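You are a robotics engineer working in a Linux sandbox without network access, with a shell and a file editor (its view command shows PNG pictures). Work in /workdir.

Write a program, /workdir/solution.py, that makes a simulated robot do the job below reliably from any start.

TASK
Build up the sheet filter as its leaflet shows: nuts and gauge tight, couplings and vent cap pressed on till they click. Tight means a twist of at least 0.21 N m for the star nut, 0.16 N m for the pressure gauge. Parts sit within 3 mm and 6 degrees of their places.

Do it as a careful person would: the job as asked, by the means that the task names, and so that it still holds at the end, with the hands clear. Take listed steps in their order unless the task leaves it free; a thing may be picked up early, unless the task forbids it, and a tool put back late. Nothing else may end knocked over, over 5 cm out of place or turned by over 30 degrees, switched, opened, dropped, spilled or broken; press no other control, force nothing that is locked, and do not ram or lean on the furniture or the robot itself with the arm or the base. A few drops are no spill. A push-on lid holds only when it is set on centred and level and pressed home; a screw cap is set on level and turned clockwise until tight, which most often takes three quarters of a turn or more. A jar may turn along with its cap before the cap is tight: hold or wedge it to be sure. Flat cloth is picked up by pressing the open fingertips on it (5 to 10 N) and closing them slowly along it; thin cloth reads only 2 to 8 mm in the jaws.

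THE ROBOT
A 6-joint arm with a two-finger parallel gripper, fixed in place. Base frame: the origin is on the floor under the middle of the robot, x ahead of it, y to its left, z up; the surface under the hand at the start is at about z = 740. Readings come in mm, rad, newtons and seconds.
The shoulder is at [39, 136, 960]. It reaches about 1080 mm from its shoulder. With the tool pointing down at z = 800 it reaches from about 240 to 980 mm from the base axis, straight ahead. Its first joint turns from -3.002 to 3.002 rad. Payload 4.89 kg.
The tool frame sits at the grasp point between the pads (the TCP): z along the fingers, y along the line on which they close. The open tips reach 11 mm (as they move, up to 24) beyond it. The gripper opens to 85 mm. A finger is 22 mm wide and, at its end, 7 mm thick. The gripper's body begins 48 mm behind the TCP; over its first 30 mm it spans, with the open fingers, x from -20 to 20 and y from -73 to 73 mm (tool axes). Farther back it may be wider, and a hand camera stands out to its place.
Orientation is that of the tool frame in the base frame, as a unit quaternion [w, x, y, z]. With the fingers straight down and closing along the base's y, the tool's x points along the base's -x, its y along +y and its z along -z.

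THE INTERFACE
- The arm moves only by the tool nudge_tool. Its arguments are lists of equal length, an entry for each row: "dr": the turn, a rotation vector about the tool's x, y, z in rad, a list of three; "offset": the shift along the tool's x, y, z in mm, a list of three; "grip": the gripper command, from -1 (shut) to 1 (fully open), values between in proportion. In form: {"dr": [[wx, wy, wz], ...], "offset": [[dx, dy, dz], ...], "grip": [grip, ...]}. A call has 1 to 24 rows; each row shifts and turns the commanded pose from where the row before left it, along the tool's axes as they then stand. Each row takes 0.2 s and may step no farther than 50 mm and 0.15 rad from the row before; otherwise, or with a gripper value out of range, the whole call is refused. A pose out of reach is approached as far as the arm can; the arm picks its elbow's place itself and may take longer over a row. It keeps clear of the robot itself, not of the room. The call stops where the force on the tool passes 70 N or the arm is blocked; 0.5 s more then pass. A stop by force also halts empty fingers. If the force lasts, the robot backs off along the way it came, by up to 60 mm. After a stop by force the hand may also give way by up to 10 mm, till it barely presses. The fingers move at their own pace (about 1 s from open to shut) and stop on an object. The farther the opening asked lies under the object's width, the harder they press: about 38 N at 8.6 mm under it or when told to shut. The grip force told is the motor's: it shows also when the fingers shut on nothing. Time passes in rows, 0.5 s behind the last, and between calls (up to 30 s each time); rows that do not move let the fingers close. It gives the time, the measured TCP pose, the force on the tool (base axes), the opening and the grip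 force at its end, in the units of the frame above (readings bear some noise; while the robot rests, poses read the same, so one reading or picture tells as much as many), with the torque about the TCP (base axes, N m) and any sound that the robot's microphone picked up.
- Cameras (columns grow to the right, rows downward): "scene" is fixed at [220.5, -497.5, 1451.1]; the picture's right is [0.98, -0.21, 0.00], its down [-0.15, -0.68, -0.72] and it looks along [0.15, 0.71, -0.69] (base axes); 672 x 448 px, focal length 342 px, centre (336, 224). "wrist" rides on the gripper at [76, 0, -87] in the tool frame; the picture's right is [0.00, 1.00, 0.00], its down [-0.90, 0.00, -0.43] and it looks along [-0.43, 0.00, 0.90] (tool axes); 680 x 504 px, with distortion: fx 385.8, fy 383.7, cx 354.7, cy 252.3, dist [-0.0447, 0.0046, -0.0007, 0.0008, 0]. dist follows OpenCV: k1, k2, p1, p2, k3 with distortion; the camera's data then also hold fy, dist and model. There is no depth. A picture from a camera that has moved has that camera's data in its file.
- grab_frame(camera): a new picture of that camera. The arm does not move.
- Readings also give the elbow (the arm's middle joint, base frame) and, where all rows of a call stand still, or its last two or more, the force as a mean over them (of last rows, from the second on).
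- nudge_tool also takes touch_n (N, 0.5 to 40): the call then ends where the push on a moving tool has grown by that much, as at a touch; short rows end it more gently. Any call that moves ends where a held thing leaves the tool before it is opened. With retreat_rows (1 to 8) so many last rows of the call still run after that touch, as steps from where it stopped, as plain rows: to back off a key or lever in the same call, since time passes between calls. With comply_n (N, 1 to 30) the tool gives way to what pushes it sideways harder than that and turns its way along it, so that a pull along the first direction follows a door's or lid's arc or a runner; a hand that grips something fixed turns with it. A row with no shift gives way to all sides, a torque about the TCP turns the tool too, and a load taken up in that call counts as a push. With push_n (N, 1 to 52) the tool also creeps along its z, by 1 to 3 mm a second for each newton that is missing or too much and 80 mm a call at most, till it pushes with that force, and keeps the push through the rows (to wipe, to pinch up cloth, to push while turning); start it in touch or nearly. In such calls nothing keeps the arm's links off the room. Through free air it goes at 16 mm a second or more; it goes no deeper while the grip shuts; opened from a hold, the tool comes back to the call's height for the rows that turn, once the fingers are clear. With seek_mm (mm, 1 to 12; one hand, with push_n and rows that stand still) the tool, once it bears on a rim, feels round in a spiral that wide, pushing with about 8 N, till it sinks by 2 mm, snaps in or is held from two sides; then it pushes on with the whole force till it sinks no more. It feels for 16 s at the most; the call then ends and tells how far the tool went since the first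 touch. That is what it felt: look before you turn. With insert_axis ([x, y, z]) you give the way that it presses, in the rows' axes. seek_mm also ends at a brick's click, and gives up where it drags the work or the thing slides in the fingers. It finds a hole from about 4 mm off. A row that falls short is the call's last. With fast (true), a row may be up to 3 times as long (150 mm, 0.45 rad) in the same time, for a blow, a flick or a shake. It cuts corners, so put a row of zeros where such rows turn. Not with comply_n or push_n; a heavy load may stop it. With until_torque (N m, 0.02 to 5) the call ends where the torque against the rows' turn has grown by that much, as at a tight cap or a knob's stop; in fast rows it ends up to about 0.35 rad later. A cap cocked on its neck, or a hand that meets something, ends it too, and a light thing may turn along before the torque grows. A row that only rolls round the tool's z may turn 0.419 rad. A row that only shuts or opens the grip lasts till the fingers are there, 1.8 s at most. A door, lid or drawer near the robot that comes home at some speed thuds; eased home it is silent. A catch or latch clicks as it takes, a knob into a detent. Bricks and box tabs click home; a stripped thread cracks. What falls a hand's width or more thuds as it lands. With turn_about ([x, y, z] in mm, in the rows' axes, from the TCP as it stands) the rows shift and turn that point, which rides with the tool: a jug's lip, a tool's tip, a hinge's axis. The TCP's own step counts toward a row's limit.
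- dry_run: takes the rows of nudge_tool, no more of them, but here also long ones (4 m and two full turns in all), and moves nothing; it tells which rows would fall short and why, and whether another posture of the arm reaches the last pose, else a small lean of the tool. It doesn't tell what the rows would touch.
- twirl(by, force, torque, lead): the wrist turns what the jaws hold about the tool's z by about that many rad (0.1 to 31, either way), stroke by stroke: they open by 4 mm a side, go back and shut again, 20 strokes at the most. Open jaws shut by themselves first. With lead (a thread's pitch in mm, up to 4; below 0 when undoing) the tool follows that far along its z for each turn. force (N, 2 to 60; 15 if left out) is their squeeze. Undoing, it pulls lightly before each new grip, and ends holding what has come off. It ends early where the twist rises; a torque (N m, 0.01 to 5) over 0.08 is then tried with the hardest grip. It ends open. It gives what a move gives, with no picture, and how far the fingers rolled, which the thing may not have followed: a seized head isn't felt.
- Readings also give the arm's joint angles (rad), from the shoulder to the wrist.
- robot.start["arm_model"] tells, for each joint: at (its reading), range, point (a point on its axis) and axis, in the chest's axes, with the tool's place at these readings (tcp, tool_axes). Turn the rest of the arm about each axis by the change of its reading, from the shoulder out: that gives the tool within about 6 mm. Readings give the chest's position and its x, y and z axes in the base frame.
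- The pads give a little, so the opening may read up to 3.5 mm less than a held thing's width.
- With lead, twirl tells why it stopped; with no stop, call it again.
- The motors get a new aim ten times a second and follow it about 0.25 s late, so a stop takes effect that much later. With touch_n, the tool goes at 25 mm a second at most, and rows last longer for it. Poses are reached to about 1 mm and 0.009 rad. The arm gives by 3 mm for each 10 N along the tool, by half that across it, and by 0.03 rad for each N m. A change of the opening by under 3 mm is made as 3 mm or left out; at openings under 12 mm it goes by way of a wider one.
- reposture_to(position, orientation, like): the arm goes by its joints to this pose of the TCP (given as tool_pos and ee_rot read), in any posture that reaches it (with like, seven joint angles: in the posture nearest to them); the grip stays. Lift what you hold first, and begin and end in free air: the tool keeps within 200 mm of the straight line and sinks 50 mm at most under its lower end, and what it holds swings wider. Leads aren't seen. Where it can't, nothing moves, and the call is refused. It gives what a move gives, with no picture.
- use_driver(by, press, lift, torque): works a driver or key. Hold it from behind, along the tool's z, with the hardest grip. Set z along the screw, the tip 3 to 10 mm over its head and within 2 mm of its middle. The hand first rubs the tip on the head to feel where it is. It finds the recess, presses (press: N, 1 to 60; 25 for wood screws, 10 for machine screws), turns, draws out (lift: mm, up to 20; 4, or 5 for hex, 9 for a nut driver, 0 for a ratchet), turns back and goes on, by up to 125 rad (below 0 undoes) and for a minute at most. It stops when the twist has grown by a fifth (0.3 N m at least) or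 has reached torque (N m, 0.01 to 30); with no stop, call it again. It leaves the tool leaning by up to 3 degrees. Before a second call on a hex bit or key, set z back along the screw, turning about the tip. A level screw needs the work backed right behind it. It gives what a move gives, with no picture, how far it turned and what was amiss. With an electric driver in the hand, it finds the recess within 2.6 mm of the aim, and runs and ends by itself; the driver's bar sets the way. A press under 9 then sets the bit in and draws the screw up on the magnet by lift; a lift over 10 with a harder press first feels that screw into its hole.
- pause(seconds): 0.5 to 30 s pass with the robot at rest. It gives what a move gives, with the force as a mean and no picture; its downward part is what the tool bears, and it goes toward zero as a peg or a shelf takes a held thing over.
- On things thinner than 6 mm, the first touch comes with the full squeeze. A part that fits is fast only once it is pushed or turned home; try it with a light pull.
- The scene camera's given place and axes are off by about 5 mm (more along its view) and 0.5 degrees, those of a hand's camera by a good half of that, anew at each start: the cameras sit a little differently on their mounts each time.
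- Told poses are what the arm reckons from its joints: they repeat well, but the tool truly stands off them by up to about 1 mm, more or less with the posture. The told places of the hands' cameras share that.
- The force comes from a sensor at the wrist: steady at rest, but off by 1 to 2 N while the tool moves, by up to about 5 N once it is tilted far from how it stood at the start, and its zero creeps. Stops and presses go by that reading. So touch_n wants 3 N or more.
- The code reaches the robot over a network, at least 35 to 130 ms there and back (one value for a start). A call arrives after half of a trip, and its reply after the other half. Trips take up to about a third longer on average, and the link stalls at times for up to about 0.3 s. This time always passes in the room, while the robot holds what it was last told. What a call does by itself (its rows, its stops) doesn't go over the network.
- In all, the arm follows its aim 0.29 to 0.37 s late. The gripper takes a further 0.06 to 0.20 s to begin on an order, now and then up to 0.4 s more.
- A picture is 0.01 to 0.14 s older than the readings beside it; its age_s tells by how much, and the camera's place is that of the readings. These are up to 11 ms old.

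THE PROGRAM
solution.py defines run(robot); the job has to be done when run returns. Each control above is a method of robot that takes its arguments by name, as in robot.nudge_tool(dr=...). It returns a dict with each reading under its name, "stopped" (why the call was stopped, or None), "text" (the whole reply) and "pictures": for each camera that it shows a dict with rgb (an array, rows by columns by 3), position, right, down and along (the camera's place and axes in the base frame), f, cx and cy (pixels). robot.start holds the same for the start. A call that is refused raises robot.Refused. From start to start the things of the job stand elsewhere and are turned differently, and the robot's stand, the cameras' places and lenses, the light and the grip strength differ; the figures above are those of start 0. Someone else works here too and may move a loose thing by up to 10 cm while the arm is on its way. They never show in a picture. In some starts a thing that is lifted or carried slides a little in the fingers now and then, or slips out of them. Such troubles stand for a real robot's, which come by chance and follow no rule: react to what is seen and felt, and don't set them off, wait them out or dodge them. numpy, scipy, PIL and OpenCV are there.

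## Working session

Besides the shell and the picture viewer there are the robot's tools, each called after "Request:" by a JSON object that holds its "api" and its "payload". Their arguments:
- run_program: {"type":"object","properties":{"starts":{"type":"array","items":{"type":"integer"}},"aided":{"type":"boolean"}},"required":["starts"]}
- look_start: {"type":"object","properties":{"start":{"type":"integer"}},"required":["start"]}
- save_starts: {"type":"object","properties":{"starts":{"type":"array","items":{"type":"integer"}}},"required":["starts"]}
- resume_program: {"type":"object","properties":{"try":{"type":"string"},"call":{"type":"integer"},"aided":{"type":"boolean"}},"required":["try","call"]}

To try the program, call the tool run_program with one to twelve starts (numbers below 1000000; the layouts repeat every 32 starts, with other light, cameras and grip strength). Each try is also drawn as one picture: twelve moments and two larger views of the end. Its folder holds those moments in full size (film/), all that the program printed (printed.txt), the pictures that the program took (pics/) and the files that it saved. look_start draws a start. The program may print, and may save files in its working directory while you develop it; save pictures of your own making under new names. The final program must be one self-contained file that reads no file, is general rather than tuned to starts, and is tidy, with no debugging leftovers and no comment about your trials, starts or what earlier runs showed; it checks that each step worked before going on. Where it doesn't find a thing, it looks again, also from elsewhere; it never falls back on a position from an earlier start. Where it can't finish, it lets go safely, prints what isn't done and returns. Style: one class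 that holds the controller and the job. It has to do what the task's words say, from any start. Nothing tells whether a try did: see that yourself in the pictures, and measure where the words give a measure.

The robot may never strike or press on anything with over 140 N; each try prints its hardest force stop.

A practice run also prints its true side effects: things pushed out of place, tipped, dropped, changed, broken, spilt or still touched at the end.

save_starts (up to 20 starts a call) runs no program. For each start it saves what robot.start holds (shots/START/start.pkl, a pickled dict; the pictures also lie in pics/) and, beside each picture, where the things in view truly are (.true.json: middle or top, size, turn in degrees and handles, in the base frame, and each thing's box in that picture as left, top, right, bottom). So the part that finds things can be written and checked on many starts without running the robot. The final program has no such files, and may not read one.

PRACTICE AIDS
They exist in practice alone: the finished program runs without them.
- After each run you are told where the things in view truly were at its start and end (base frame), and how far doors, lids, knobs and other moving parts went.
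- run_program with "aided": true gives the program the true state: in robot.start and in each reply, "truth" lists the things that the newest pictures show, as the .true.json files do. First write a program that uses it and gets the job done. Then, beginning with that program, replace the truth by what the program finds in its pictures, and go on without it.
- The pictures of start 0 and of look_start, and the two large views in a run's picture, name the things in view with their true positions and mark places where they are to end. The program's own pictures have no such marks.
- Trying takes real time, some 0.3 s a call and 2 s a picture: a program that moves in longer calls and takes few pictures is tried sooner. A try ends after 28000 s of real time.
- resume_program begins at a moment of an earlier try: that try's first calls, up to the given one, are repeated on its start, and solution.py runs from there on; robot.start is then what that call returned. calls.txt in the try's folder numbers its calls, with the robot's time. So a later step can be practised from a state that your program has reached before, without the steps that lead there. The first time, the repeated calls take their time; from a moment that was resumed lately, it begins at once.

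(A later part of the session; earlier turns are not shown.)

```bash
cd /workdir; cat src/d_job.py
```

```text
# ---------------------------------------------------------------- the job

# x, y, seat: where the part's foot ends in the filter's frame; post: the top of what it goes over; yaw: the
# direction of the tool's x there; finish: how it is made fast.
Step = namedtuple("Step", "kind x y seat post yaw finish")
STACK = [("sheet", 38), ("blue plate", 42), ("sheet", 54), ("red plate", 58), ("sheet", 70), ("blue plate", 74),
         ("sheet", 86), ("cover", 90)]
STEPS = [Step(kind, 0, 0, seat, 128, 0, "lay") for kind, seat in STACK] + [
    Step("collar", 52, 0, 104, 128, 0, "lay"), Step("collar", -52, 0, 104, 128, 0, "lay"),
    Step("nut", 52, 0, 113, 128, 0, "screw"), Step("nut", -52, 0, 113, 128, 0, "screw"),
    Step("gauge", 0, -74, 30, 39.5, np.pi / 2, "screw"), Step("vent cap", 0, 0, 104, 115, 0, "press"),
    Step("blue coupling", 60, -74, 30, 44, np.pi / 2, "press"),
    Step("red coupling", -60, -74, 30, 44, np.pi / 2, "press")]
NUT_TWIST, GAUGE_TWIST, THREAD_PITCH, PRESSES = 0.32, 0.24, 1.25, (28, 40, 52, 52)
SURVEY_HEIGHT, TRIES = 1075.0, 14
WIGGLES = [(0, 0), (1, 0), (-1, 0), (0, 1), (0, -1), (1, 1), (-1, -1), (1, -1), (-1, 1)]
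# width: the part's between the jaws; depth: how far it lies within the pads; pitch: the fingers' angle to the part's
# axis; square: the part can be mounted from this grasp.
Grasp = namedtuple("Grasp", "place axes opening width depth pitch square")


class FilterBuilder:
    """Finds the filter and its parts with the wrist camera and puts them together. A step that goes wrong raises
    RuntimeError and is begun again from a new look."""

    def __init__(self, robot):
        self.robot, self.state, self.troubles = robot, robot.start, (RuntimeError, robot.Refused)
        self.aim, self.aim_axes = self.pose()
        self.opening = 85.0
        self.mount = np.zeros(6)
        self.base = self.leaflet = self.held = None
        self.loose, self.fitted, self.rails = [], [], []
        self.zone, self.clicked = None, False
        self.setbacks, self.fumbles, self.misses, self.reserve = 0, 0, [], LINK_RESERVE
        self.chance = np.random.default_rng(0)

    # ------------------------------------------------------------ moving

    def pose(self):
        w, x, y, z = self.state["ee_rot"]
        return np.array(self.state["tool_pos"], float), Rotation.from_quat([x, y, z, w]).as_matrix()

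    def follow(self, poses, step=40.0, **options):
        """Leads the tool through the poses, keeping track of its aim; tells whether it got to the last one."""
        rows, (place, axes) = [], (self.aim, self.aim_axes)
        for goal, goal_axes in poses:
            twist = rotvec(axes.T @ goal_axes)
            count = int(max(length(goal - place) / step, length(twist) / 0.145)) + 1
            shares = np.arange(1, count + 1) / count
            rows += [(place + (goal - place) * share, axes @ turn(twist * share)) for share in shares]
            place, axes = goal, goal_axes
        for first in range(0, len(rows), 24):
            turns, shifts, start = [], [], self.aim
            for place, axes in rows[first:first + 24]:
                turns.append(rotvec(self.aim_axes.T @ axes).tolist())
                shifts.append((self.aim_axes.T @ (place - self.aim)).tolist())
                self.aim, self.aim_axes = place, axes
            grip = [float(np.clip(self.opening / 42.5 - 1, -1, 1))] * len(turns)
            self.state = self.robot.nudge_tool(dr=turns, offset=shifts, grip=grip, **options)
            self.clicked |= "heard: snap" in self.state["text"]
            arrived = self.track_aim(start, options)
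            self.check_hold()
            if not arrived:
                return False
        return True

    def track_aim(self, start, options):
        """Brings the aim in line with the measured pose after a call; tells whether the call ran to its end."""
        place, axes = self.pose()
        way = self.aim - start
        if self.state["stopped"] and "touch_n" in options and length(way) > 0.01:
            self.aim = start + way * ((place - start) @ way) / (way @ way)
        miss, twist = place - self.aim, rotvec(self.aim_axes.T @ axes)
        if length(miss) > 4 or length(twist) > 0.04 or "push_n" in options:
            self.aim, self.aim_axes = place, axes
            return False
        if not options and length(self.state["contact_force"]) < 3:
            self.aim = self.aim + miss * (1 if length(miss) > 1.5 else 0.2)
            self.aim_axes = self.aim_axes @ turn(twist * (1 if length(twist) > 0.012 else 0.2))
        return not self.state["stopped"]

    def check_hold(self):
        if self.held and (self.state["gripper_force"] < 3 or "left the tool" in (self.state["stopped"] or "")):
            kind = self.held.kind
            self.let_go(fallen=True)
            raise RuntimeError(f"the {kind} slipped out of the fingers")

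    def slide(self, place, axes=None, **options):
        return self.follow([(place, self.aim_axes if axes is None else axes)], **options)

    def set_jaws(self, opening):
        self.opening = opening
        self.slide(self.aim)

    def press(self, force):
        """Pushes straight down, leading the aim inward against the arm's drift."""
        outward = heading(posture_of(self.aim, self.aim_axes).azimuth)
        place = self.aim - DRIFT * (force - self.state["contact_force"][2]) * outward
        self.follow([(place, self.aim_axes)] * 6, push_n=force)

    def travel(self, place, axes, opening=None):
        """Goes to a pose round or over what is in the way, setting the jaws once they are clear; a load is kept low."""
        opening = self.opening if opening is None else opening
        margin, stride = (14, 22) if self.held else (28, 30)
        load = points_of(self.held) if self.held else ()
        start, end = np.array(posture_of(self.aim, self.aim_axes)), np.array(posture_of(place, axes))
        way, low = place - self.aim, min(self.aim[2], place[2])
        boxes, routes = self.obstacles() + self.fence(22), []
        for bend in (0, 0.2, -0.2, 0.45, -0.45):
            count = int(max(length(way[:2]) * (1 + abs(bend)) / stride, np.abs(end - start)[3:].max() / 0.13)) + 1
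            share = np.linspace(0, 1, count + 1)[:, None]
            places = self.aim + way * share + np.cross(UP, way) * bend * np.sin(np.pi * share)
            if self.held:
                places[1:-1, 2] = low
            turns = axes_of(Posture(*(start + (end - start) * share).T))
            for _ in range(3):
                lift = lift_needed(*robot_balls(places, turns, opening, load), boxes, margin)
                places[:, 2] += np.maximum(lift, 0)
            apart = np.abs(np.subtract.outer(*[np.arange(count + 1)] * 2))
            places[:, 2] = np.max(places[:, 2] - 35 * np.maximum(apart - 1, 0), 1)
            posture = posture_of(places, turns)
            too_far = np.maximum(posture.distance - np.sqrt(np.maximum(STRETCH ** 2 - posture.height ** 2, 0)), 0)
            places -= too_far[:, None] * heading(posture.azimuth)
            effort = np.sum(places[:, 2] - low + 40 + 20 * too_far + 1e3 * ~clear_of_body(posture))
            routes.append((effort, list(zip(places, turns))))
        route = min(routes, key=lambda route: route[0])[1]
        if opening != self.opening and route[0][0][2] > self.aim[2] + 1:
            self.follow(route[:1])
        self.opening = opening
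        self.follow(route + [(place, axes)], step=1.6 * stride)
        if self.state["stopped"] or length(self.aim - place) > 4 or length(rotvec(self.aim_axes.T @ axes)) > 0.04:
            raise RuntimeError("the arm did not get where it was sent: " + (self.state["stopped"] or "out of reach"))

    # ------------------------------------------------------------ what stands on the table

    def obstacles(self, without=None):
        boxes = list(self.rails)
        if self.base:
            boxes += [box(self.base, *size) for size in BASE_BLOCKS]
        if self.leaflet:
            boxes += [box(self.leaflet, *size) for size in LEAFLET_BLOCKS]
        for part in self.loose + self.fitted:
            if part is not without:
                boxes += part_boxes(part)
        return boxes

    def fence(self, litter=0):
        """Blocks for whatever stands to the left and right of the job's own things, or lies unseen among them."""
        if self.zone is None:
            return []
        sides = [box(self.base, edge + side * 540, 0, 1000, 2000, 75) for edge, side in zip(self.zone[:, 0], (-1, 1))]
        sides += [box(self.leaflet, side * 1030, 170, 1000, 260, 266) for side in (-1, 1)]
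        return sides + [box(self.base, 0, 0, 2000, 2000, litter)] * (litter > 0)

    def goal(self, step):
        return Part(step.kind, self.base.place + self.base.axes @ [step.x, step.y, step.seat], self.base.axes, 1)

    def mounting_axes(self, step):
        options = hand_axes(bearing(self.base.axes[:, 0]) + step.yaw + np.array([0, np.pi]))
        return options[np.abs(posture_of(self.goal(step).place, options).roll).argmin()]

    def forget(self, part):
        self.loose = [other for other in self.loose if other is not part]

    def let_go(self, fallen=False):
        """Notes that the held part is no longer held, and where it should be now."""
        place, axes = self.pose()
        part = self.held._replace(place=place + axes @ self.held.place, axes=axes @ self.held.axes, score=np.inf)
        if fallen:
            part = part._replace(place=np.array([*part.place[:2], TABLE]))
        self.loose.append(part if SHAPES[part.kind].profile or part.axes[2, 2] > 0.5 else levelled(part))
        self.held = None
        return part

    # ------------------------------------------------------------ looking

    def snap(self):
        return make_view(self.robot.grab_frame(camera="wrist")["pictures"]["wrist"], self.mount)

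    def overlook(self, target):
        """A view of a place from above everything on the table, in a list that is empty if the arm cannot go there."""
        azimuth, distance = bearing(target - PIVOT), length((target - PIVOT)[:2]) - 15
        near = np.clip(distance, 450, 810)
        place = np.array([*(PIVOT + near * heading(azimuth))[:2], SURVEY_HEIGHT])
        axes = hand_axes(azimuth + np.pi, np.arctan2(near - distance, SURVEY_HEIGHT - TABLE))
        if not within_reach(place, axes):
            return []
        try:
            self.travel(place, axes, 85)
        except RuntimeError as trouble:
            print(f"A view is left out: {trouble}")
            return []
        return [self.snap()]

    def survey(self):
        """Overlapping views of the table round the filter, on arcs about the arm that lie otherwise each time."""
        views, azimuth = [], bearing(self.base.place - PIVOT)
        further, aside = self.chance.random(2) if self.leaflet else (0.5, 0.5)
        for arc, distance in enumerate(np.arange(200, 1000, 140) + 140 * further):
            swing = (np.arange(-5, 5) + (aside + arc / 2) % 1) * min(330 / distance, 0.8)
            for target in PIVOT + distance * heading(azimuth + swing[::(-1) ** arc]):
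                x, y, _ = (target - self.base.place) @ self.base.axes
                if -620 < x < 520 and -440 < y < 350 and abs(bearing(target - PIVOT) - azimuth) < 2:
                    views += self.overlook(target)
        return views

    def look_at(self, target, distance, prefer, side=UP):
        """Two views of a place from a side, with the tool as near to the preferred axes as is free."""
        axes = hand_axes(*np.radians(list(product(range(0, 360, 10), range(-35, 56, 5)))).T)
        cost = length(rotvec(prefer.T @ axes)) + 6 * (1 + axes[..., 2] @ side)
        boxes = self.obstacles()
        offsets = np.array([[15, y, distance] for y in (0.2 * distance + 25, -0.2 * distance - 25)])
        for offset in offsets:
            places = target - axes @ offset
            sight = places[:, None] + np.linspace(CAMERA, offset, 20)[:-2] @ np.swapaxes(axes, 1, 2)
            cost += 100 * ~within_reach(places, axes) + 2 * (lift_needed(sight, 0, boxes, 6) > 0)
            cost += np.maximum(lift_needed(*robot_balls(places, axes, 85), boxes, 12), 0)
        if cost.min() >= 100:
            return []
        views, best = [], axes[cost.argmin()]
        for offset in offsets:
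            self.travel(target - best @ offset, best, 85)
            views.append(self.snap())
        return views

    def slants(self):
        """Four sides from which to look past the stack, the manifold's first and a little otherwise each time."""
        sides = np.radians([-90, 90, 0, 180]) + self.chance.uniform(-0.5, 0.5, 4)
        return (heading(sides) + UP) @ self.base.axes.T / np.sqrt(2)

    def find_filter(self):
        found = find_base(make_view(self.state["pictures"]["wrist"], self.mount))
        self.slide(np.array([*self.aim[:2], max(self.aim[2], SURVEY_HEIGHT)]))
        azimuth = bearing(self.aim - PIVOT)
        for distance, aside in product((690, 480, 900), (0, 0.4, 0.8, -0.4, -0.8, 1.2, -1.2)):
            for view in [] if found else self.overlook(PIVOT + distance * heading(azimuth + aside)):
                found = find_base(view)
        if not found:
            raise RuntimeError("the filter is nowhere to be seen")
        self.base = Part("base", np.array([*found.place[:2], TABLE]), found.axes, found.hits)

    def calibrate(self, far_views):
        """Measures the filter's place and how the camera sits on its mount together, from views all round."""
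        last = self.mounting_axes(STEPS[0])
        middle = self.base.place + self.base.axes @ [0, -30, 0]
        turns = [turn(UP * k * np.pi / 2) @ last for k in range(4)]
        views = []
        for k, axes in enumerate(sorted(turns, key=lambda axes: posture_of(middle, axes).roll)):
            place = middle + axes @ [(-10, 60, -215), (-10, -60, -250), (-10, -60, -215), (-10, 60, -250)][k]
            if within_reach(place, axes):
                self.travel(place, axes)
                views.append(self.snap())
        self.travel(self.base.place + last @ [0, 0, -185], last)
        views.append(self.snap())
        fit, spread = self.base, [6, 6, 0, 0, 0, 0.03, 0.3, 3, 3, 6, 0.005, 0.005, 0.005]
        for outline, spans, far in ((BASE_EDGES, (12, 8, 5, 3, 2), []), (BASE_MARKS, (2.5, 1.5, 1), far_views)):
            seen = [remount(view, self.mount) for view in views + best_views(far, middle + 50 * UP, 70)]
            fit = fit_outline(seen, outline, fit.place, fit.axes, spread, spans)
            self.mount = self.mount + fit.mount
        if fit.hits < 0.6:
            self.mount = np.zeros(6)
            raise RuntimeError("the filter could not be measured")
        self.base = Part("base", fit.place, fit.axes, fit.hits)

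    def doubt(self, part):
        """The score that a part needs to be believed: more where the jaws found nothing, or beside the job's things."""
        middle = middle_of(part)
        beside = lift_needed(middle[None], 0, self.fence(), 0) > 0
< truncated lines 271-471 >
...P)
        self.release(SHAPES[self.let_go().kind].width)

    def shoves(self, part, pull, boxes):
        """Tool poses from which the shut fingertips can move a part by pull, either from behind it or pressed on its
        top: (cost, place, axes, run-up) of the best."""
        shape, way = SHAPES[part.kind], pull / length(pull)
        points = points_of(part)
        middle = points.mean(0)
        if shape.profile:
            backs = [middle + way * ((points - middle) @ way).min()]
            tops = [[*middle_of(part)[:2], points[:, 2].max()]]
        else:
            edges = np.array([(65, 0), (-65, 0), *product((-45, 0, 45), (-26, 26))]) @ part.axes[:, :2].T
            outward = np.array([(1, 0), (-1, 0)] + [(0, -1), (0, 1)] * 3) @ part.axes[:, :2].T
            backs = (middle + edges)[(heading(bearing(outward)) @ way < -0.7) & (abs(outward[:, 2]) < 0.8)]
            top = part.axes[:, 1] * 26 * np.sign(part.axes[2, 1]) if is_on_edge(part) else (
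                part.axes[:, 2] * shape.height / 2 * np.sign(part.axes[2, 2]))
            tops = [middle + top + x * part.axes[:, 0] for x in (-45, -22, 22, 45)]
        yaw, tilt = np.radians(list(product(range(0, 360, 15), range(-50, 51, 10)))).T
        axes = hand_axes(yaw + bearing(way), tilt)
        tips = 11 * np.sign(tilt)[:, None] * axes[..., 0] - tip_reach(0) * axes[..., 2]
        options = [(np.inf, None, None, 0)]
        for point, run_up in [*product(backs, (14, 21, 30)), *product(np.array(tops), (0,))]:
            places = (np.array([*point[:2], TABLE]) if run_up else point) - run_up * way + tips
            free = within_reach(places, axes) & within_reach(places + 30 * UP, axes) & within_reach(places + pull, axes)
            if not free.any():
                continue
            places, turns = places[free], axes[free]
            balls = [robot_balls(places + share * (pull + run_up * way), turns, 0, (), self.reserve)
                     for share in (0, 0.3, 0.6, 1)]
            lift = np.max([lift_needed(*stage, boxes, 1) for stage in balls], 0)
            if run_up:
                lift = np.maximum(lift, lift_needed(*balls[0], part_boxes(part), 1))
            room = points[length((points - point)[:, :2]) < 18, 2].max() - TABLE - 2.4 if run_up else 1.5
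            cost = ((25 * abs(tilt) + 12 * abs(np.sin(2 * yaw)))[free] + 0.3 * abs(np.cross(way, point - middle)[2])
                    + (0.5 * run_up + lift if run_up else 60) + 5 * self.whims(len(lift)))
            k = np.argmin(cost + 1e3 * (lift > room))
            if lift[k] <= room:
                options.append((cost[k], places[k] + max(lift[k], 0) * UP, turns[k], run_up))
        return min(options, key=lambda option: option[0])

    def shove(self, part):
        """Moves a part that the jaws cannot take toward free room, or tips it over if it stands on its edge."""
        boxes, points = self.obstacles(part), points_of(part)
        ways = heading(np.radians(np.arange(0, 360, 15))) @ self.base.axes.T
        shifts = np.arange(5, 151, 5)[:, None, None] * ways
        moving = points[points[:, 2] > part.place[2]] if is_on_edge(part) else points
        hindered = np.maximum.accumulate(hindrance(moving, shifts, boxes + self.fence()))
        pulls, hindered = shifts[8::7].reshape(-1, 3), hindered[8::7].ravel()
        room = np.min([gap_to(part.place + pulls, block) - 0.6 * (block[-1] - TABLE) for block in boxes], 0)
        cost = (np.maximum(length((part.place + pulls - PIVOT)[:, :2]), 830) - np.minimum(room, 50)
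                + 0.1 * length(pulls) + 40 * np.clip(hindered - 1.5, 0, 8) + 15 * self.whims(len(pulls))
                + is_on_edge(part) * (2 * length(pulls) + 130 * abs(pulls @ part.axes[:, 0]) / length(pulls)))
        least, best = np.inf, None
        for k in np.argsort(cost)[:45]:
            if cost[k] + 15 < least:
                effort, *move = self.shoves(part, pulls[k], boxes)
                if cost[k] + effort < least:
                    least, best = cost[k] + effort, (pulls[k], *move)
        if best is None:
            self.reserve = max(self.reserve - 3, 0)  # next time, the arm may pass nearer to what is in its way
            raise RuntimeError(f"the {part.kind} is out of the hand's reach")
        pull, place, axes, run_up = best
        self.travel(place + 20 * UP, axes, 0)
        if not self.slide(place - (0 if run_up else 6) * UP, step=3, touch_n=4) and run_up:
            self.slide(self.aim + UP)
        if run_up:
            self.slide(self.aim + pull * (1 + (run_up - 8) / length(pull)), step=5, touch_n=15)
        else:
            self.slide(self.aim + pull, step=6, push_n=8, insert_axis=(-self.aim_axes[2]).tolist())
        self.slide(self.aim - 3 * pull / length(pull) + 25 * UP)
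        self.forget(part)
        self.loose.append(part._replace(place=part.place + 0.7 * pull, score=np.inf))

    def fetch(self, kind):
        """Ends with a part of the kind held square, after bringing it nearer or standing it up if need be."""
        for _ in range(6):
            part = self.locate(kind)
            plans = (self.plan(part, moves, part) for moves in range(3))
            grasp, rest = next(filter(None, plans), (None, None))
            if grasp is None or self.fumbles > 1:
                self.setbacks, self.fumbles = self.setbacks + 1, 0
                self.shove(part)
                continue
            self.fumbles, self.misses = self.fumbles + 1, self.misses + [middle_of(part)]
            self.take(part, grasp)
            self.fumbles, self.misses, self.reserve = 0, [], LINK_RESERVE
            if rest is None:
                return
            self.set_down(*rest)
        raise RuntimeError(f"the {kind} could not be stood up within reach")

    def measure_hold(self):
        """Looks at the held part and notes how it sits in the fingers."""
        shape, view, (place, axes) = SHAPES[self.held.kind], self.snap(), self.pose()
        spread = [1, 0.7, 1.5, 0, 0, 0.1, 1] if shape.profile else [5, 1, 4, 0.02, 0.1, 0.03, 0.3]
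        foot, square = place + axes @ self.held.place, axes @ np.diag([1, -1, -1])
        slid = axes[:, 2 if shape.profile else 0]
        fits = [fit_outline([view], top_face(shape), foot + shift * slid, square, spread, (3, 2, 1.2, 0.8))
                for shift in (0, -5, 5)]
        fit = fits[np.argmax([fit.hits for fit in fits] + np.array([0.1, 0, 0]))]
        if fit.hits < 0.55:
            raise RuntimeError(f"the {self.held.kind} does not sit square in the fingers")
        self.held = in_hand(self.held._replace(place=fit.place, axes=fit.axes), place, axes)

    # ------------------------------------------------------------ fitting a part

    def foot_height(self):
        place, axes = self.pose()
        return (place + axes @ self.held.place)[2] - TABLE

    def put_on(self, step):
        """Leads the held part down over its post till it bears, and lets go of it there."""
        shape, goal, axes = SHAPES[step.kind], self.goal(step), self.mounting_axes(step)

        def tool_at(height):
            return goal.place + (height - step.seat) * UP - axes @ self.held.place

        self.travel(tool_at(step.post + 16), axes)
        self.measure_hold()
        if not shape.profile:
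            axes = axes @ np.diag([1, -1, -1]) @ self.held.axes.T
        self.slide(tool_at(step.post + 7), axes, step=4)
        self.clicked = False
        for aside in WIGGLES[:1] if shape.profile else WIGGLES:
            aside = 0.9 * goal.axes[:, :2] @ aside
            if aside.any():
                self.follow([(self.aim + 2.5 * UP, axes), (tool_at(self.foot_height() + 2.5) + aside, axes)])
            self.slide(tool_at(step.seat - 4) + aside, step=5, touch_n=6)
            if self.foot_height() < step.seat + 6:
                break
        if shape.profile:
            self.follow([(self.aim, axes)] * 3, push_n=9, seek_mm=4)
        if self.foot_height() > (step.seat + 6 if step.finish == "lay" else step.post - 2.5):
            raise RuntimeError(f"the {step.kind} did not go over its post")
        if shape.spout:  # perched on its port, it would lean over once it is let go
            self.press(20)
            self.press(3)
        return self.let_go()

    def feel_top(self, step):
        """Sets the fingertips on the part's top, or on the shoulder round its spout; tells how much too high it is."""
        shape = SHAPES[step.kind]
        opening, height = (shape.spout + 3, shape.profile[0][1]) if shape.spout else (0, shape.height)
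        top = self.goal(step).place + (height + tip_reach(opening)) * UP
        self.travel(top + 18 * UP, self.mounting_axes(step))
        self.set_jaws(opening)
        self.slide(top - 5 * UP, step=4, touch_n=4)
        return self.pose()[0][2] - top[2]

    def twirl_nut(self):
        for _ in range(5):
            self.state = self.robot.twirl(by=14, lead=THREAD_PITCH, torque=NUT_TWIST)
            self.aim, self.aim_axes = self.pose()
            if "rose to the torque" in self.state["text"]:
                return
        raise RuntimeError("the nut does not get tight")

    def screw_gauge(self, step):
        """Turns the gauge in short strokes, which keep the fingers clear of the stack, till the twist is reached."""
        shape, middle = SHAPES[step.kind], self.mounting_axes(step)
        place = np.array([*self.goal(step).place[:2], self.aim[2] + 1.5])
        for _ in range(36):
            self.set_jaws(shape.width + 8)
            self.slide(place, turn(0.5 * UP) @ middle)
            unloaded = self.state["wrist_torque"][2]
            self.set_jaws(shape.width - shape.squeeze)
            angle, twist = 0.5, 0.0
            while angle > -0.45 and twist < GAUGE_TWIST:
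                angle = max(angle - (0.34 if twist < 0.05 else 0.08), -0.5)
                self.slide(place, turn(angle * UP) @ middle)
                twist = self.state["wrist_torque"][2] - unloaded
            if twist >= GAUGE_TWIST:
                return
        raise RuntimeError("the gauge does not get tight")

    def press_home(self, step, part):
        """Presses the part till it clicks. One that stays short of its seat is taken back, to be set on afresh."""
        shape = SHAPES[step.kind]
        grasp = Grasp(*self.pose(), shape.width + 13, shape.width, shape.grip, 0, True)
        self.release(shape.width)
        proud = self.feel_top(step)
        if not -4 < proud < 10:
            raise RuntimeError(f"the {step.kind} does not sit on its post")
        opening, seated = self.opening, self.aim[2] - proud
        self.set_jaws(0)  # this holds a spout upright
        for force in PRESSES:
            self.press(force)
            if self.clicked:
                break
        home = self.aim[2] - seated < (4 if self.clicked else shape.catch)
        self.set_jaws(opening)
        self.slide(self.aim + 55 * UP)
        if not home:
            self.take(part, grasp)
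            raise RuntimeError(f"the {step.kind} does not click")

    def screw_home(self, step):
        """Screws the part tight, and feels whether it has come down to its seat."""
        if step.kind == "nut":
            self.twirl_nut()
        else:
            self.screw_gauge(step)
        self.release(SHAPES[step.kind].width)
        proud = self.feel_top(step)
        self.slide(self.aim + 45 * UP)
        if abs(proud) > 2.5:
            raise RuntimeError(f"the {step.kind} is not home")

    def fit(self, step):
        self.fetch(step.kind)
        part = self.put_on(step)
        if step.finish == "press":
            self.press_home(step, part)
        elif step.finish == "screw":
            self.screw_home(step)
        else:
            self.release(SHAPES[step.kind].width)

    def is_laid(self, step):
        """Whether a flat part or collar that got away has come to lie in its place."""
        shape, goal = SHAPES[step.kind], self.goal(step)
        views = self.look_at(middle_of(goal), 150, self.mounting_axes(step))
        fit = fit_outline(views, top_face(shape, holes=False), goal.place, goal.axes, [1, 1, 3, 0, 0, 0.01, 0.2],
                          (2.5, 1.5, 1))
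        return fit.hits > 0.7 and length(fit.place - goal.place) < 1.8

    def unhand(self):
        """Opens the jaws where they are, after lowering what they hold till it bears."""
        if self.held:
            self.slide(np.array([*self.aim[:2], TABLE + 15]), step=5, touch_n=4)
            self.let_go()
        self.release(min(self.state["gripper_width"], 76))

    def recover(self):
        """Frees the hand: what it holds is set down on a free place of the table, if there is one."""
        if self.held:
            pitch = np.arctan2(self.held.axes[0, 2], -self.held.axes[2, 2])
            grasp = Grasp(self.aim, self.aim_axes, self.opening, self.opening, 0, pitch, False)
            for tilt in (0, np.pi / 2, -np.pi / 2):
                rests = self.rests(self.held, grasp, tilt)
                if rests:
                    self.set_down(*rests[0])
                    return
        self.unhand()

    def do_step(self, step):
        for attempt in range(TRIES):
            self.setbacks = attempt
            try:
                if attempt:
                    near_goal = length((self.aim - self.goal(step).place)[:2]) < 40
                    self.recover()
                    if step.finish == "lay" and near_goal and self.is_laid(step):
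                        break
                self.fit(step)
                break
            except self.troubles as trouble:
                print(f"{step.kind}: {trouble}")
        else:
            raise RuntimeError(f"the {step.kind} could not be fitted")
        self.loose = [part for part in self.loose if part.kind != step.kind or part.score < np.inf]
        self.fitted.append(self.goal(step))

    def get_bearings(self):
        for _ in range(3):
            try:
                self.find_filter()
                views = self.survey()
                self.leaflet = find_leaflet(views, self.base)
                self.calibrate(views)
                return self.take_stock([remount(view, self.mount) for view in views], 40)
            except self.troubles as trouble:
                print(f"Looking round: {trouble}")
        raise RuntimeError("the filter and its parts could not be made out")

    def build(self):
        try:
            self.get_bearings()
            for step in STEPS:
                self.do_step(step)
            print("The filter is built up.")
        except self.troubles as trouble:
            print(f"Stopped: {trouble}. Not fitted: " + ", ".join(step.kind for step in STEPS[len(self.fitted):]))
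            for free_hand in (self.recover, self.unhand):
                with suppress(*self.troubles):
                    free_hand()
        self.slide(np.array([*self.aim[:2], max(self.aim[2], TABLE + 260)]))
        self.set_jaws(85)


def run(robot):
    FilterBuilder(robot).build()
```

```bash
cd /workdir; cat src/c_arm.py
```

```text
# ---------------------------------------------------------------- the arm and what is in its way

PIVOT, MAST = np.array([60.0, 0.0, 960.0]), np.array([-95.0, -172.0, 960.0])
UPPER_ARM, FOREARM, SIDE_STEP, WRIST_LINK, HAND = 425.0, 392.0, 134.0, 100.0, 242.0
STRETCH, ROLL_LIMIT, LINK_RESERVE, CAMERA = 813.0, 2.97, 12.0, np.array([76.0, 0.0, -87.0])
DRIFT = 0.06  # how far outward the yielding arm carries the tool for each newton that it pushes down
Posture = namedtuple("Posture", "azimuth distance height pitch lean roll")


def hand_axes(yaw, tilt=0.0):
    """Tool axes with x toward yaw and the fingers down, then tilted about the closing line to point toward yaw."""
    ahead, tilt = heading(np.asarray(yaw + 0.0 * tilt)), np.asarray(tilt + 0.0 * yaw)[..., None]
    x, z = ahead * np.cos(tilt) + UP * np.sin(tilt), ahead * np.sin(tilt) - UP * np.cos(tilt)
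    return np.stack([x, np.cross(z, x), z], -1)


def tip_reach(opening):
    return np.sqrt(57.1 ** 2 - (opening / 2 - 4.9) ** 2) - 32.0


def posture_of(place, axes):
    """The arm's azimuth, the wrist's distance and height from the shoulder, and the hand's pitch, lean and roll."""
    x, z = axes[..., 0], axes[..., 2]
    wrist = place - HAND * z - PIVOT
    azimuth = bearing(wrist) - np.arcsin(np.minimum(SIDE_STEP / length(wrist[..., :2]), 1))
    ahead = heading(azimuth)
    pitch = np.arctan2(np.vecdot(z, ahead), -z[..., 2])
    link = -ahead * np.cos(pitch)[..., None] - UP * np.sin(pitch)[..., None]
    joint = wrist + WRIST_LINK * link
    return Posture(azimuth, np.vecdot(joint, ahead), joint[..., 2], pitch, np.arcsin(np.vecdot(z, np.cross(UP, ahead))),
                   np.arctan2(np.vecdot(np.cross(link, x), z), np.vecdot(link, x)))


def axes_of(posture):
    ahead = heading(posture.azimuth)
    pitch, lean, roll = (angle[..., None] for angle in posture[3:])
    link = -np.cos(pitch) * ahead - np.sin(pitch) * UP
    z = np.cos(lean) * (np.sin(pitch) * ahead - np.cos(pitch) * UP) + np.sin(lean) * np.cross(UP, ahead)
    x = np.cos(roll) * link + np.sin(roll) * np.cross(z, link)
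    return np.stack([x, np.cross(z, x), z], -1)


def elbow_of(posture):
    """The elbow's distance and height from the shoulder."""
    span = np.hypot(posture.distance, posture.height)
    rise = np.arctan2(posture.height, posture.distance) + np.arccos(
        np.clip((UPPER_ARM ** 2 + span ** 2 - FOREARM ** 2) / (2 * UPPER_ARM * span), -1, 1))
    return UPPER_ARM * np.cos(rise), UPPER_ARM * np.sin(rise)


def clear_of_body(posture):
    """Whether the arm keeps off its own shoulder and off the mast on its stand."""
    ahead = heading(posture.azimuth)
    along, aside = ahead @ (MAST - PIVOT), np.cross(UP, ahead) @ (MAST - PIVOT)
    gap = np.hypot(np.maximum(np.minimum(elbow_of(posture)[0], 0) - along, 0), aside - np.clip(aside, 0, 140))
    return (gap > 125) & (posture.distance > 150)


def within_reach(places, axes):
    posture = posture_of(places, axes)
    near = np.hypot(posture.distance, posture.height) < STRETCH
    return near & (abs(posture.roll) < ROLL_LIMIT) & clear_of_body(posture)


def hand_balls(opening):
    """The gripper and its camera as balls (x, y, z, radius) in the tool's frame."""
    half, tip = opening / 2, tip_reach(opening)
    finger = [(x, half + y, tip - z, 0) for x, y, z in product((-11, 0, 11), (0, 7.5), (0, 12, 24))]
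    finger += [(x, y, z, radius) for x in (-8, 8) for y, z, radius in (
        (half + 7, tip - 28, 4), (half + 5, tip - 36, 6), (half + 14, tip - 38, 6), (half + 22, tip - 50, 9),
        (half + 16, tip - 62, 10), (half / 2 + 38, -62, 11), (half / 8 + 54, -78, 13), (0, -62, 13), (28, -66, 13))]
    body = [(0, 0, z, 40) for z in (-120, -155, -195)] + [(0, 0, -242, 48), (50, 0, -112, 14)]
    boxes = [(79, 8, -96, 18), (-46, 10, -95, 16)]
    return np.array(finger + boxes + [(x, -y, z, radius) for x, y, z, radius in finger + boxes] + body)


def robot_balls(places, axes, opening, load=(), reserve=LINK_RESERVE):
    """The hand, the points of its load and the arm's links, thickened by a reserve, as balls for each of many poses."""
    hand = np.vstack([hand_balls(opening), *([*point, 0] for point in load)])
    posture = posture_of(places, axes)
    ahead = heading(posture.azimuth)
    left, (out, up) = np.cross(UP, ahead), elbow_of(posture)
    upper = out[:, None] * ahead + up[:, None] * UP
    elbow, wrist = PIVOT + upper, PIVOT + posture.distance[:, None] * ahead + posture.height[:, None] * UP
    links = [(wrist + side * left, radius) for side, radius in ((0, 62), (65, 56), (SIDE_STEP, 52))]
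    links += [(elbow + side * left, 66) for side in (0, 70, 140)]
    links += [(elbow + (wrist - elbow) * share, 60) for share in np.linspace(0.12, 0.88, 8)]
    links += [(PIVOT + 138 * left + upper * share, 60) for share in np.linspace(0.5, 0.9, 5)]
    centres = np.concatenate([places[:, None] + hand[:, :3] @ np.swapaxes(axes, 1, 2),
                              np.stack([centre for centre, _ in links], 1)], 1)
    return centres, np.concatenate([hand[:, 3], [radius + reserve for _, radius in links]])


def box(frame, x, y, long, wide, top):
    """An upright block on the table: its middle, the direction and half of its length, half its width, its top."""
    middle = frame.place + frame.axes @ [x, y, 0]
    return middle[:2], heading(bearing(frame.axes[:, 0]))[:2], long / 2, wide / 2, TABLE + top


def part_boxes(part):
    """Blocks that cover a part as it lies: a leaning one in slices."""
    shape = SHAPES[part.kind]
    points = hull(shape)
    along = part.axes[:, 2 if shape.profile and abs(part.axes[2, 2]) < 0.9 else 0]
    frame = Part(part.kind, part.place * [1, 1, 0] + TABLE * UP, turn(UP * bearing(along)), 0)
    slices = [points] if shape.profile else [points[abs(points[:, 0] - x) < 17] for x in np.linspace(-48.75, 48.75, 4)]
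    if part.kind == "cover":
        slices.append(ring(0, 0, 25, 4, 4)[:, :3])
    boxes = []
    for piece in slices:
        local = (part.place + piece @ part.axes.T - frame.place) @ frame.axes
        low, high = local.min(0), local.max(0)
        boxes.append(box(frame, *(low + high)[:2] / 2, *(high - low)[:2], high[2]))
    return boxes


def beyond(points, block):
    """How far points lie past a block's ends and sides; below 0 between them."""
    middle, along, half_long, half_wide, _ = block
    return abs((points[..., :2] - middle) @ np.array([along, [-along[1], along[0]]]).T) - [half_long, half_wide]


def gap_to(points, block):
    """The level distance of points from a block."""
    return length(np.maximum(beyond(points, block), 0))


def hindrance(points, shifts, boxes):
    """How much deeper than now the points would stand in any of the blocks after each shift."""
    def depth(points, block):
        return np.minimum(2 - beyond(points, block).max(-1), block[-1] - points[..., 2]).max(-1).clip(0)

    near = [block for block in boxes if gap_to(points, block).min() < length(shifts).max()]
    deeper = [depth(points + shifts[..., None, :], block) - depth(points, block) for block in near]
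    return np.max(deeper + [np.zeros(shifts.shape[:-1])], 0)


def lift_needed(centres, radii, boxes, margin):
    """How far each set of balls has to rise to clear the table and the blocks by the margin; below 0 if it does."""
    radii = np.broadcast_to(radii + margin, centres.shape[:-1])
    sunk = radii - centres[..., 2]
    lift = TABLE + sunk
    for block in boxes:
        middle, _, half_long, half_wide, top = block
        near = (top + sunk > 0) & (abs(centres[..., 0] - middle[0]) < half_long + half_wide + radii)
        gap, radius = gap_to(centres[near], block), radii[near]
        above = top + sunk[near] - radius + np.sqrt(np.maximum(radius ** 2 - gap ** 2, 0))
        lift[near] = np.maximum(lift[near], np.where(gap <= radius, above, -np.inf))
    return lift.max(-1)


def holds_of(part):
    """Where the jaws can close on a part, the usual place first: the middle and width there, the hand's roll about the
    part's x, how far the tips go past the middle, and the points of each side that the pads can meet."""
    shape = SHAPES[part.kind]
    if shape.profile:
        lows = [0] + [top for _, top in shape.profile]
        sides = [np.linspace(low, top, 12)[None, :, None] * UP for low, top in zip(lows, lows[1:])]
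        usual = np.searchsorted(lows, shape.grip) - 1
        holds = [(shape.grip * UP, shape.width, 0, shape.bite, sides[usual])]
        if shape.spout:
            holds.append(((shape.height - 6) * UP, shape.spout, 0, shape.bite, sides[-1]))
        return holds
    sides = np.array(list(product(np.linspace(-60, 60, 31), (-26, 26), np.linspace(0, shape.height, 4))))
    sides, slope = np.array([sides[sides[:, 1] == y] for y in (-26, 26)]), np.arctan2(part.axes[2, 1], part.axes[2, 2])
    rolls = [0] + [roll for roll in (-slope / 3, -slope / 1.5, -slope) if 0.05 < abs(roll) < 0.6]
    return [(shape.grip * UP, shape.width * np.cos(roll) + shape.height * abs(np.sin(roll)), roll,
             shape.bite + 26 * abs(np.sin(roll)), sides) for roll in rolls]


def tilts_for(held, moves):
    """The tilts at which a held part can be set down so as to stand upright after so many moves. An upturned flat
    part that is held near its end is stood on the other one, leaning so that it falls on its foot."""
    if moves < 2:
        return [0] * moves
    if SHAPES[held.kind].profile:
        return [np.pi / 2, -np.pi / 2]
    return [1.3, -1.3] if held.axes[2, 2] > 0 and middle_of(held)[2] > 40 else []


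def grip_depth(sides, width, place, axes):
    """How deep the sides of a part lie within the pads, for tool poses in the part's frame."""
    local = (sides[:, None] - place[:, None]) @ axes
    return np.minimum(11 - abs(local[..., 0]), tip_reach(width) - local[..., 2]).max(2).min(0)
```

```bash
cd /workdir; sed -n 266,475p src/d_job.py
```

```text
    def doubt(self, part):
        """The score that a part needs to be believed: more where the jaws found nothing, or beside the job's things."""
        middle = middle_of(part)
        beside = lift_needed(middle[None], 0, self.fence(), 0) > 0
        return 0.26 + 0.05 * beside + 0.03 * sum(length(middle - place) < 12 for place in self.misses)

    def detect(self, views, wanted, top, without=None):
        """Parts up to a height that the views show and the map does not, no more of a kind than wanted lists."""
        def clear(places, margin=0, depth=7):
            return lift_needed(places[..., None, :], 0, boxes, margin) < depth

        def accept(found):
            for part in sorted(filter(None, found), key=lambda part: -part.score):
                needed = sum(other.kind == part.kind for other in parts) < wanted.count(part.kind)
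                apart = all(length(middle_of(part) - middle_of(other)) > 14 for other in parts)
                if needed and apart and part.score > self.doubt(part) and clear(middle_of(part)):
                    parts.append(part)
                    boxes.extend(part_boxes(part))

        boxes, parts = self.obstacles(without), []
        if not all(SHAPES[kind].profile for kind in wanted):
            flats = [flat for flat in find_flats(views, top) if clear(upturned(flat).place, 2.5, 0)]
            if STEPS[len(self.fitted)].kind == "cover":  # upside down, it looks like a sheet
                flats += [upturned(flat)._replace(kind="cover", score=flat.score - 0.3)
                          for flat in flats if flat.kind == "sheet" and clear(upturned(flat).place, 9, 0)]
            accept(flats)
        cued = [(kind, patches(views, *cue, self.base, top))
                for kind in dict.fromkeys(wanted) for cue in SHAPES[kind].cues]
        accept(find_turned(views, kind, place, boxes) for kind, places in cued for place in places[clear(places)][:14])
        return parts

    def take_stock(self, views, top):
        """Maps the leaflet and every part that is still to be fitted."""
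        self.leaflet, self.loose = find_leaflet(views, self.base), []
        self.loose = self.detect(views, [step.kind for step in STEPS[len(self.fitted):]], top)
        if self.zone is None:
            points = np.vstack([self.base.place, *map(points_of, self.loose)])
            local = (points - self.base.place) @ self.base.axes
            self.zone = np.array([local.min(0), local.max(0)])
            self.rails = [box(part, x, 0, 9, 84, 12) for part in self.loose for x in (-30, 30)
                          if part.kind == "sheet" and part.place[2] > TABLE + 6]

    def inspect(self, part, distance, prefer, side):
        """Looks for a part round its place on the map, and puts the map right if it is seen."""
        target = middle_of(part)
        views = self.look_at(target, distance, prefer, side)
        known = [middle_of(other) for other in self.loose + self.fitted
                 if other is not part and other.kind == part.kind]
        found = [seen for seen in (self.detect(views, [part.kind] * 4, 144, part) if views else ())
                 if all(length(middle_of(seen) - other) > 8 for other in known)]
        if not found:
            return None
        seen = max(found, key=lambda other: other.score - length(middle_of(other) - target) / 2000)
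        seen = seen._replace(score=part.score)
        if seen.kind == "vent cap" and abs(seen.axes[2, 2]) < 0.3 and seen.axes[:, 2] @ part.axes[:, 2] < -0.8:
            seen = upturned(seen)  # on its side, its two ends look alike
        self.forget(part)
        self.loose.append(seen)
        return seen

    def look_closely(self, part):
        grasps, normal = self.grasps(part), part.axes[:, 2]
        leaning = not SHAPES[part.kind].profile and -0.3 < normal[2] < 0.9
        return self.inspect(part, 120, grasps[0].axes if grasps else self.aim_axes, normal if leaning else UP)

    def locate(self, kind):
        """A part of the kind as seen from close by. Where it is not, the search widens to the whole table."""
        for whole_table in (False, True):
            if whole_table:
                views = self.survey()
                for side in self.slants():
                    views += self.look_at(self.base.place + 40 * UP, 250, self.aim_axes, side)
                self.take_stock(views, 144)
            parts = [part for part in self.loose if part.kind == kind]
            if not parts:
                continue
            part = max(parts, key=lambda part: part.score + (length(part.place - self.base.place) < 130))
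            seen = self.look_closely(part)
            if seen and length(seen.place - part.place) < 50:
                return seen
            for side in (UP, *self.slants()):
                part = seen or part
                seen = seen or self.inspect(part, 250, self.aim_axes, side)
                if seen:
                    part, seen = seen, self.look_closely(seen)
                    if seen or not SHAPES[kind].profile:
                        return seen or part
        self.misses = []
        raise RuntimeError(f"no {kind} is to be seen")

    # ------------------------------------------------------------ choosing how to take a part

    def whims(self, count):
        """Costs that grow with each setback, so that a way that failed is not chosen again and again."""
        return self.setbacks * self.chance.random(count)

    def grasps(self, part, without=None):
        """The ways in which the hand can take a part as it lies, the best first."""
        boxes, found = self.obstacles(without or part), []
        for k, hold in enumerate(holds_of(part)):
            found += self.grasps_at(part, boxes, k == 0, *hold)
        return [grasp for _, grasp in sorted(found, key=lambda entry: entry[0])]

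    def grasps_at(self, part, boxes, usual, middle, width, roll, bite, sides):
        """The free grasps at one of a part's holds, each with its cost."""
        shape = SHAPES[part.kind]
        spins = range(0, 360, 30 if shape.ripple else 10) if shape.profile else (0, 180)
        shifts = (0, 4, -4, 8, -8) if shape.profile else (0, 20, -20, 40, -40, 55, -55)
        spin, pitch, shift = np.array(list(product(spins, range(-180, 180, 5), shifts))).T
        axes = part.axes @ turn([roll, 0, 0]) @ hand_axes(np.radians(spin), np.radians(pitch))
        across = heading(bearing(axes[..., 1]) + np.pi / 2) if shape.profile else part.axes[:, 0]
        place = part.place + part.axes @ middle + axes[..., 2] * (bite - tip_reach(width)) + shift[:, None] * across
        on_lobes = (spin % 60 > 0) & (shape.ripple > 0)
        usable = (axes[:, 2, 2] < -0.55) & (abs(axes[:, 2, 1]) < (0.27 if shape.profile else 0.87))
        usable &= within_reach(place, axes) & within_reach(place + 35 * UP, axes)
        if part.axes[2, 2] > 0.9 and length((part.place - PIVOT)[:2]) < 850 and shape.profile:
            usable &= (pitch % 20 == 0) & (spin % 30 == 0) | (pitch == 0)
        place, axes, pitch, shift, on_lobes = (values[usable] for values in (place, axes, pitch, shift, on_lobes))
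        square = (pitch == 0) & (shift == 0) & ~on_lobes & (usual and part.axes[2, 2] > 0.7)
        found, shallowest = [], 2.2 if shape.profile else max(2.2 + 3 * length(part.axes[2, :2]), 0.35 * shape.height)
        for gap in (13, 6) if len(place) else ():
            lift = np.max([lift_needed(*robot_balls(place, axes, width + more, (), self.reserve), boxes, 0.8)
                           for more in (gap, 0)], 0)
            places = place + np.maximum(lift, 0)[:, None] * UP
            depth = grip_depth(sides, width, (places - part.place) @ part.axes, part.axes.T @ axes)
            balls = robot_balls(places + 8 * UP, axes, width + gap)
            crowding = sum(np.clip(lift_needed(*balls, blocks, margin), 0, 10) / 10
                           for blocks, margin in ((boxes, 4), (boxes, 8), (self.fence(), 8)))
            posture = posture_of(places, axes)
            cost = (3 * ~square + crowding + 0.6 * (gap < 10) + 0.5 * on_lobes - 0.2 * np.minimum(depth, 7)
                    + 0.005 * abs(shift) + 2 * (1 + axes[:, 2, 2]) + 6 * abs(axes[:, 2, 1]) * ~square
                    + 0.1 * abs(posture.roll) + ramp(np.hypot(posture.distance, posture.height), 790, STRETCH)
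                    + 5 * (width == shape.spout) + 0.5 * self.whims(len(place)))
            for k in np.flatnonzero((depth > shallowest) & (lift < shape.grip + bite + 2.5)):
                grasp = Grasp(places[k], axes[k], width + gap, width, depth[k], np.radians(pitch[k]), square[k])
                found.append((cost[k], grasp))
        return found

    def rests(self, held, grasp, tilt, without=None):
        """Tool poses that set a held part on a free place of the table, with its axis at that tilt, the best first."""
        shape, boxes = SHAPES[held.kind], self.obstacles(without)
        if abs(grasp.pitch - tilt) > np.radians(56):
            return []
        grid = np.array(list(product(*(np.arange(low + 30, high - 30, 35) for low, high in self.zone.T[:2]), [0])))
        spots = self.base.place + grid @ self.base.axes.T
        room = np.min([gap_to(spots, block) for block in boxes], 0) - (15 if shape.profile else 95 if tilt else 65)
        distance = length((spots - PIVOT)[:, :2])
        cost = (length(spots - grasp.place) + 0.5 * length(spots - self.base.place) - 4 * np.minimum(room, 60)
                + 3 * np.maximum(distance - (700 if tilt else 800), 0) + 60 * self.whims(len(spots)))
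        order = [k for k in np.argsort(cost) if room[k] > 12 and 380 < distance[k] < 890][:40]
        k, yaw = np.array(list(product(order, range(0, 360, 15))), int).reshape(-1, 2).T
        axes = hand_axes(np.radians(yaw), grasp.pitch - tilt)
        foot = (points_of(held) @ hand_axes(0.0, grasp.pitch - tilt)[2]).min()
        places = spots[k] - axes @ middle_of(held) * [1, 1, 0] - foot * UP
        lift = lift_needed(*robot_balls(places, axes, shape.width + 10), boxes, 0.8)
        crowded = lift_needed(*robot_balls(places + 14 * UP, axes, shape.width + 10), boxes, 10) > 0
        roll = posture_of(places, axes).roll - posture_of(grasp.place, grasp.axes).roll
        cost = cost[k] + 40 * abs(roll) + 200 * crowded
        usable = lift < (4 if tilt or shape.height < 15 else 0.5)
        usable &= within_reach(places, axes) & within_reach(places + 60 * UP, axes)
        return [(places[j], axes[j]) for j in np.argsort(cost) if usable[j]]

    def plan(self, part, moves, without):
        """A grasp, and where to set the part down, such that after so many moves it can be taken square."""
        tried = {}
        for grasp in self.grasps(part, without):
            if grasp.square:
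                return grasp, None
            held = in_hand(part, grasp.place, grasp.axes)
            for tilt in tilts_for(held, moves):
                tried[grasp.pitch] = tried.get(grasp.pitch, 0) + 1
                for place, axes in self.rests(held, grasp, tilt, without)[:30:10] if tried[grasp.pitch] <= 12 else ():
                    laid = Part(part.kind, place + axes @ held.place, axes @ held.axes, 0)
                    if self.plan(laid if tilt and SHAPES[part.kind].profile else levelled(laid), moves - 1, without):
                        return grasp, (place, axes)
        return None

    # ------------------------------------------------------------ handling a part

    def take(self, part, grasp):
        shape, along = SHAPES[part.kind], grasp.axes[:, 2]
        self.travel(grasp.place - 30 * along, grasp.axes, grasp.opening)
        self.slide(grasp.place - 20 * along, step=5)
        if not self.slide(grasp.place, step=5, touch_n=6):
            missing = length(self.aim - grasp.place)
            self.slide(self.aim - (1.5 if missing < 3.5 else 30) * along)
            if missing >= 3.5:
                raise RuntimeError(f"the fingers met something on their way to the {part.kind}")
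        if grasp.depth < 4.5 and not self.slide(self.aim - 9 * UP, step=3, touch_n=3.5):
            self.slide(self.aim + (tip_reach(grasp.width) - tip_reach(grasp.opening) - 0.5) * UP)
        self.set_jaws(max(grasp.width - shape.squeeze, 0))
        if self.state["gripper_force"] < 5 or abs(self.state["gripper_width"] - grasp.width) > 4.5:
            raise RuntimeError(f"the jaws did not close on the {part.kind}")
        self.held = in_hand(part, *self.pose())
        self.held.place[1] -= middle_of(self.held)[1]
        self.forget(part)

    def release(self, width):
        self.set_jaws(width + 9)
        self.slide(self.aim - 35 * self.aim_axes[:, 2])

    def set_down(self, place, axes):
        self.travel(place + 15 * UP, axes)
        self.slide(place - 8 * UP, step=3, touch_n=3.5)
        self.slide(self.aim + 0.7 * UP)
        self.release(SHAPES[self.let_go().kind].width)

    def shoves(self, part, pull, boxes):
        """Tool poses from which the shut fingertips can move a part by pull, either from behind it or pressed on its
```

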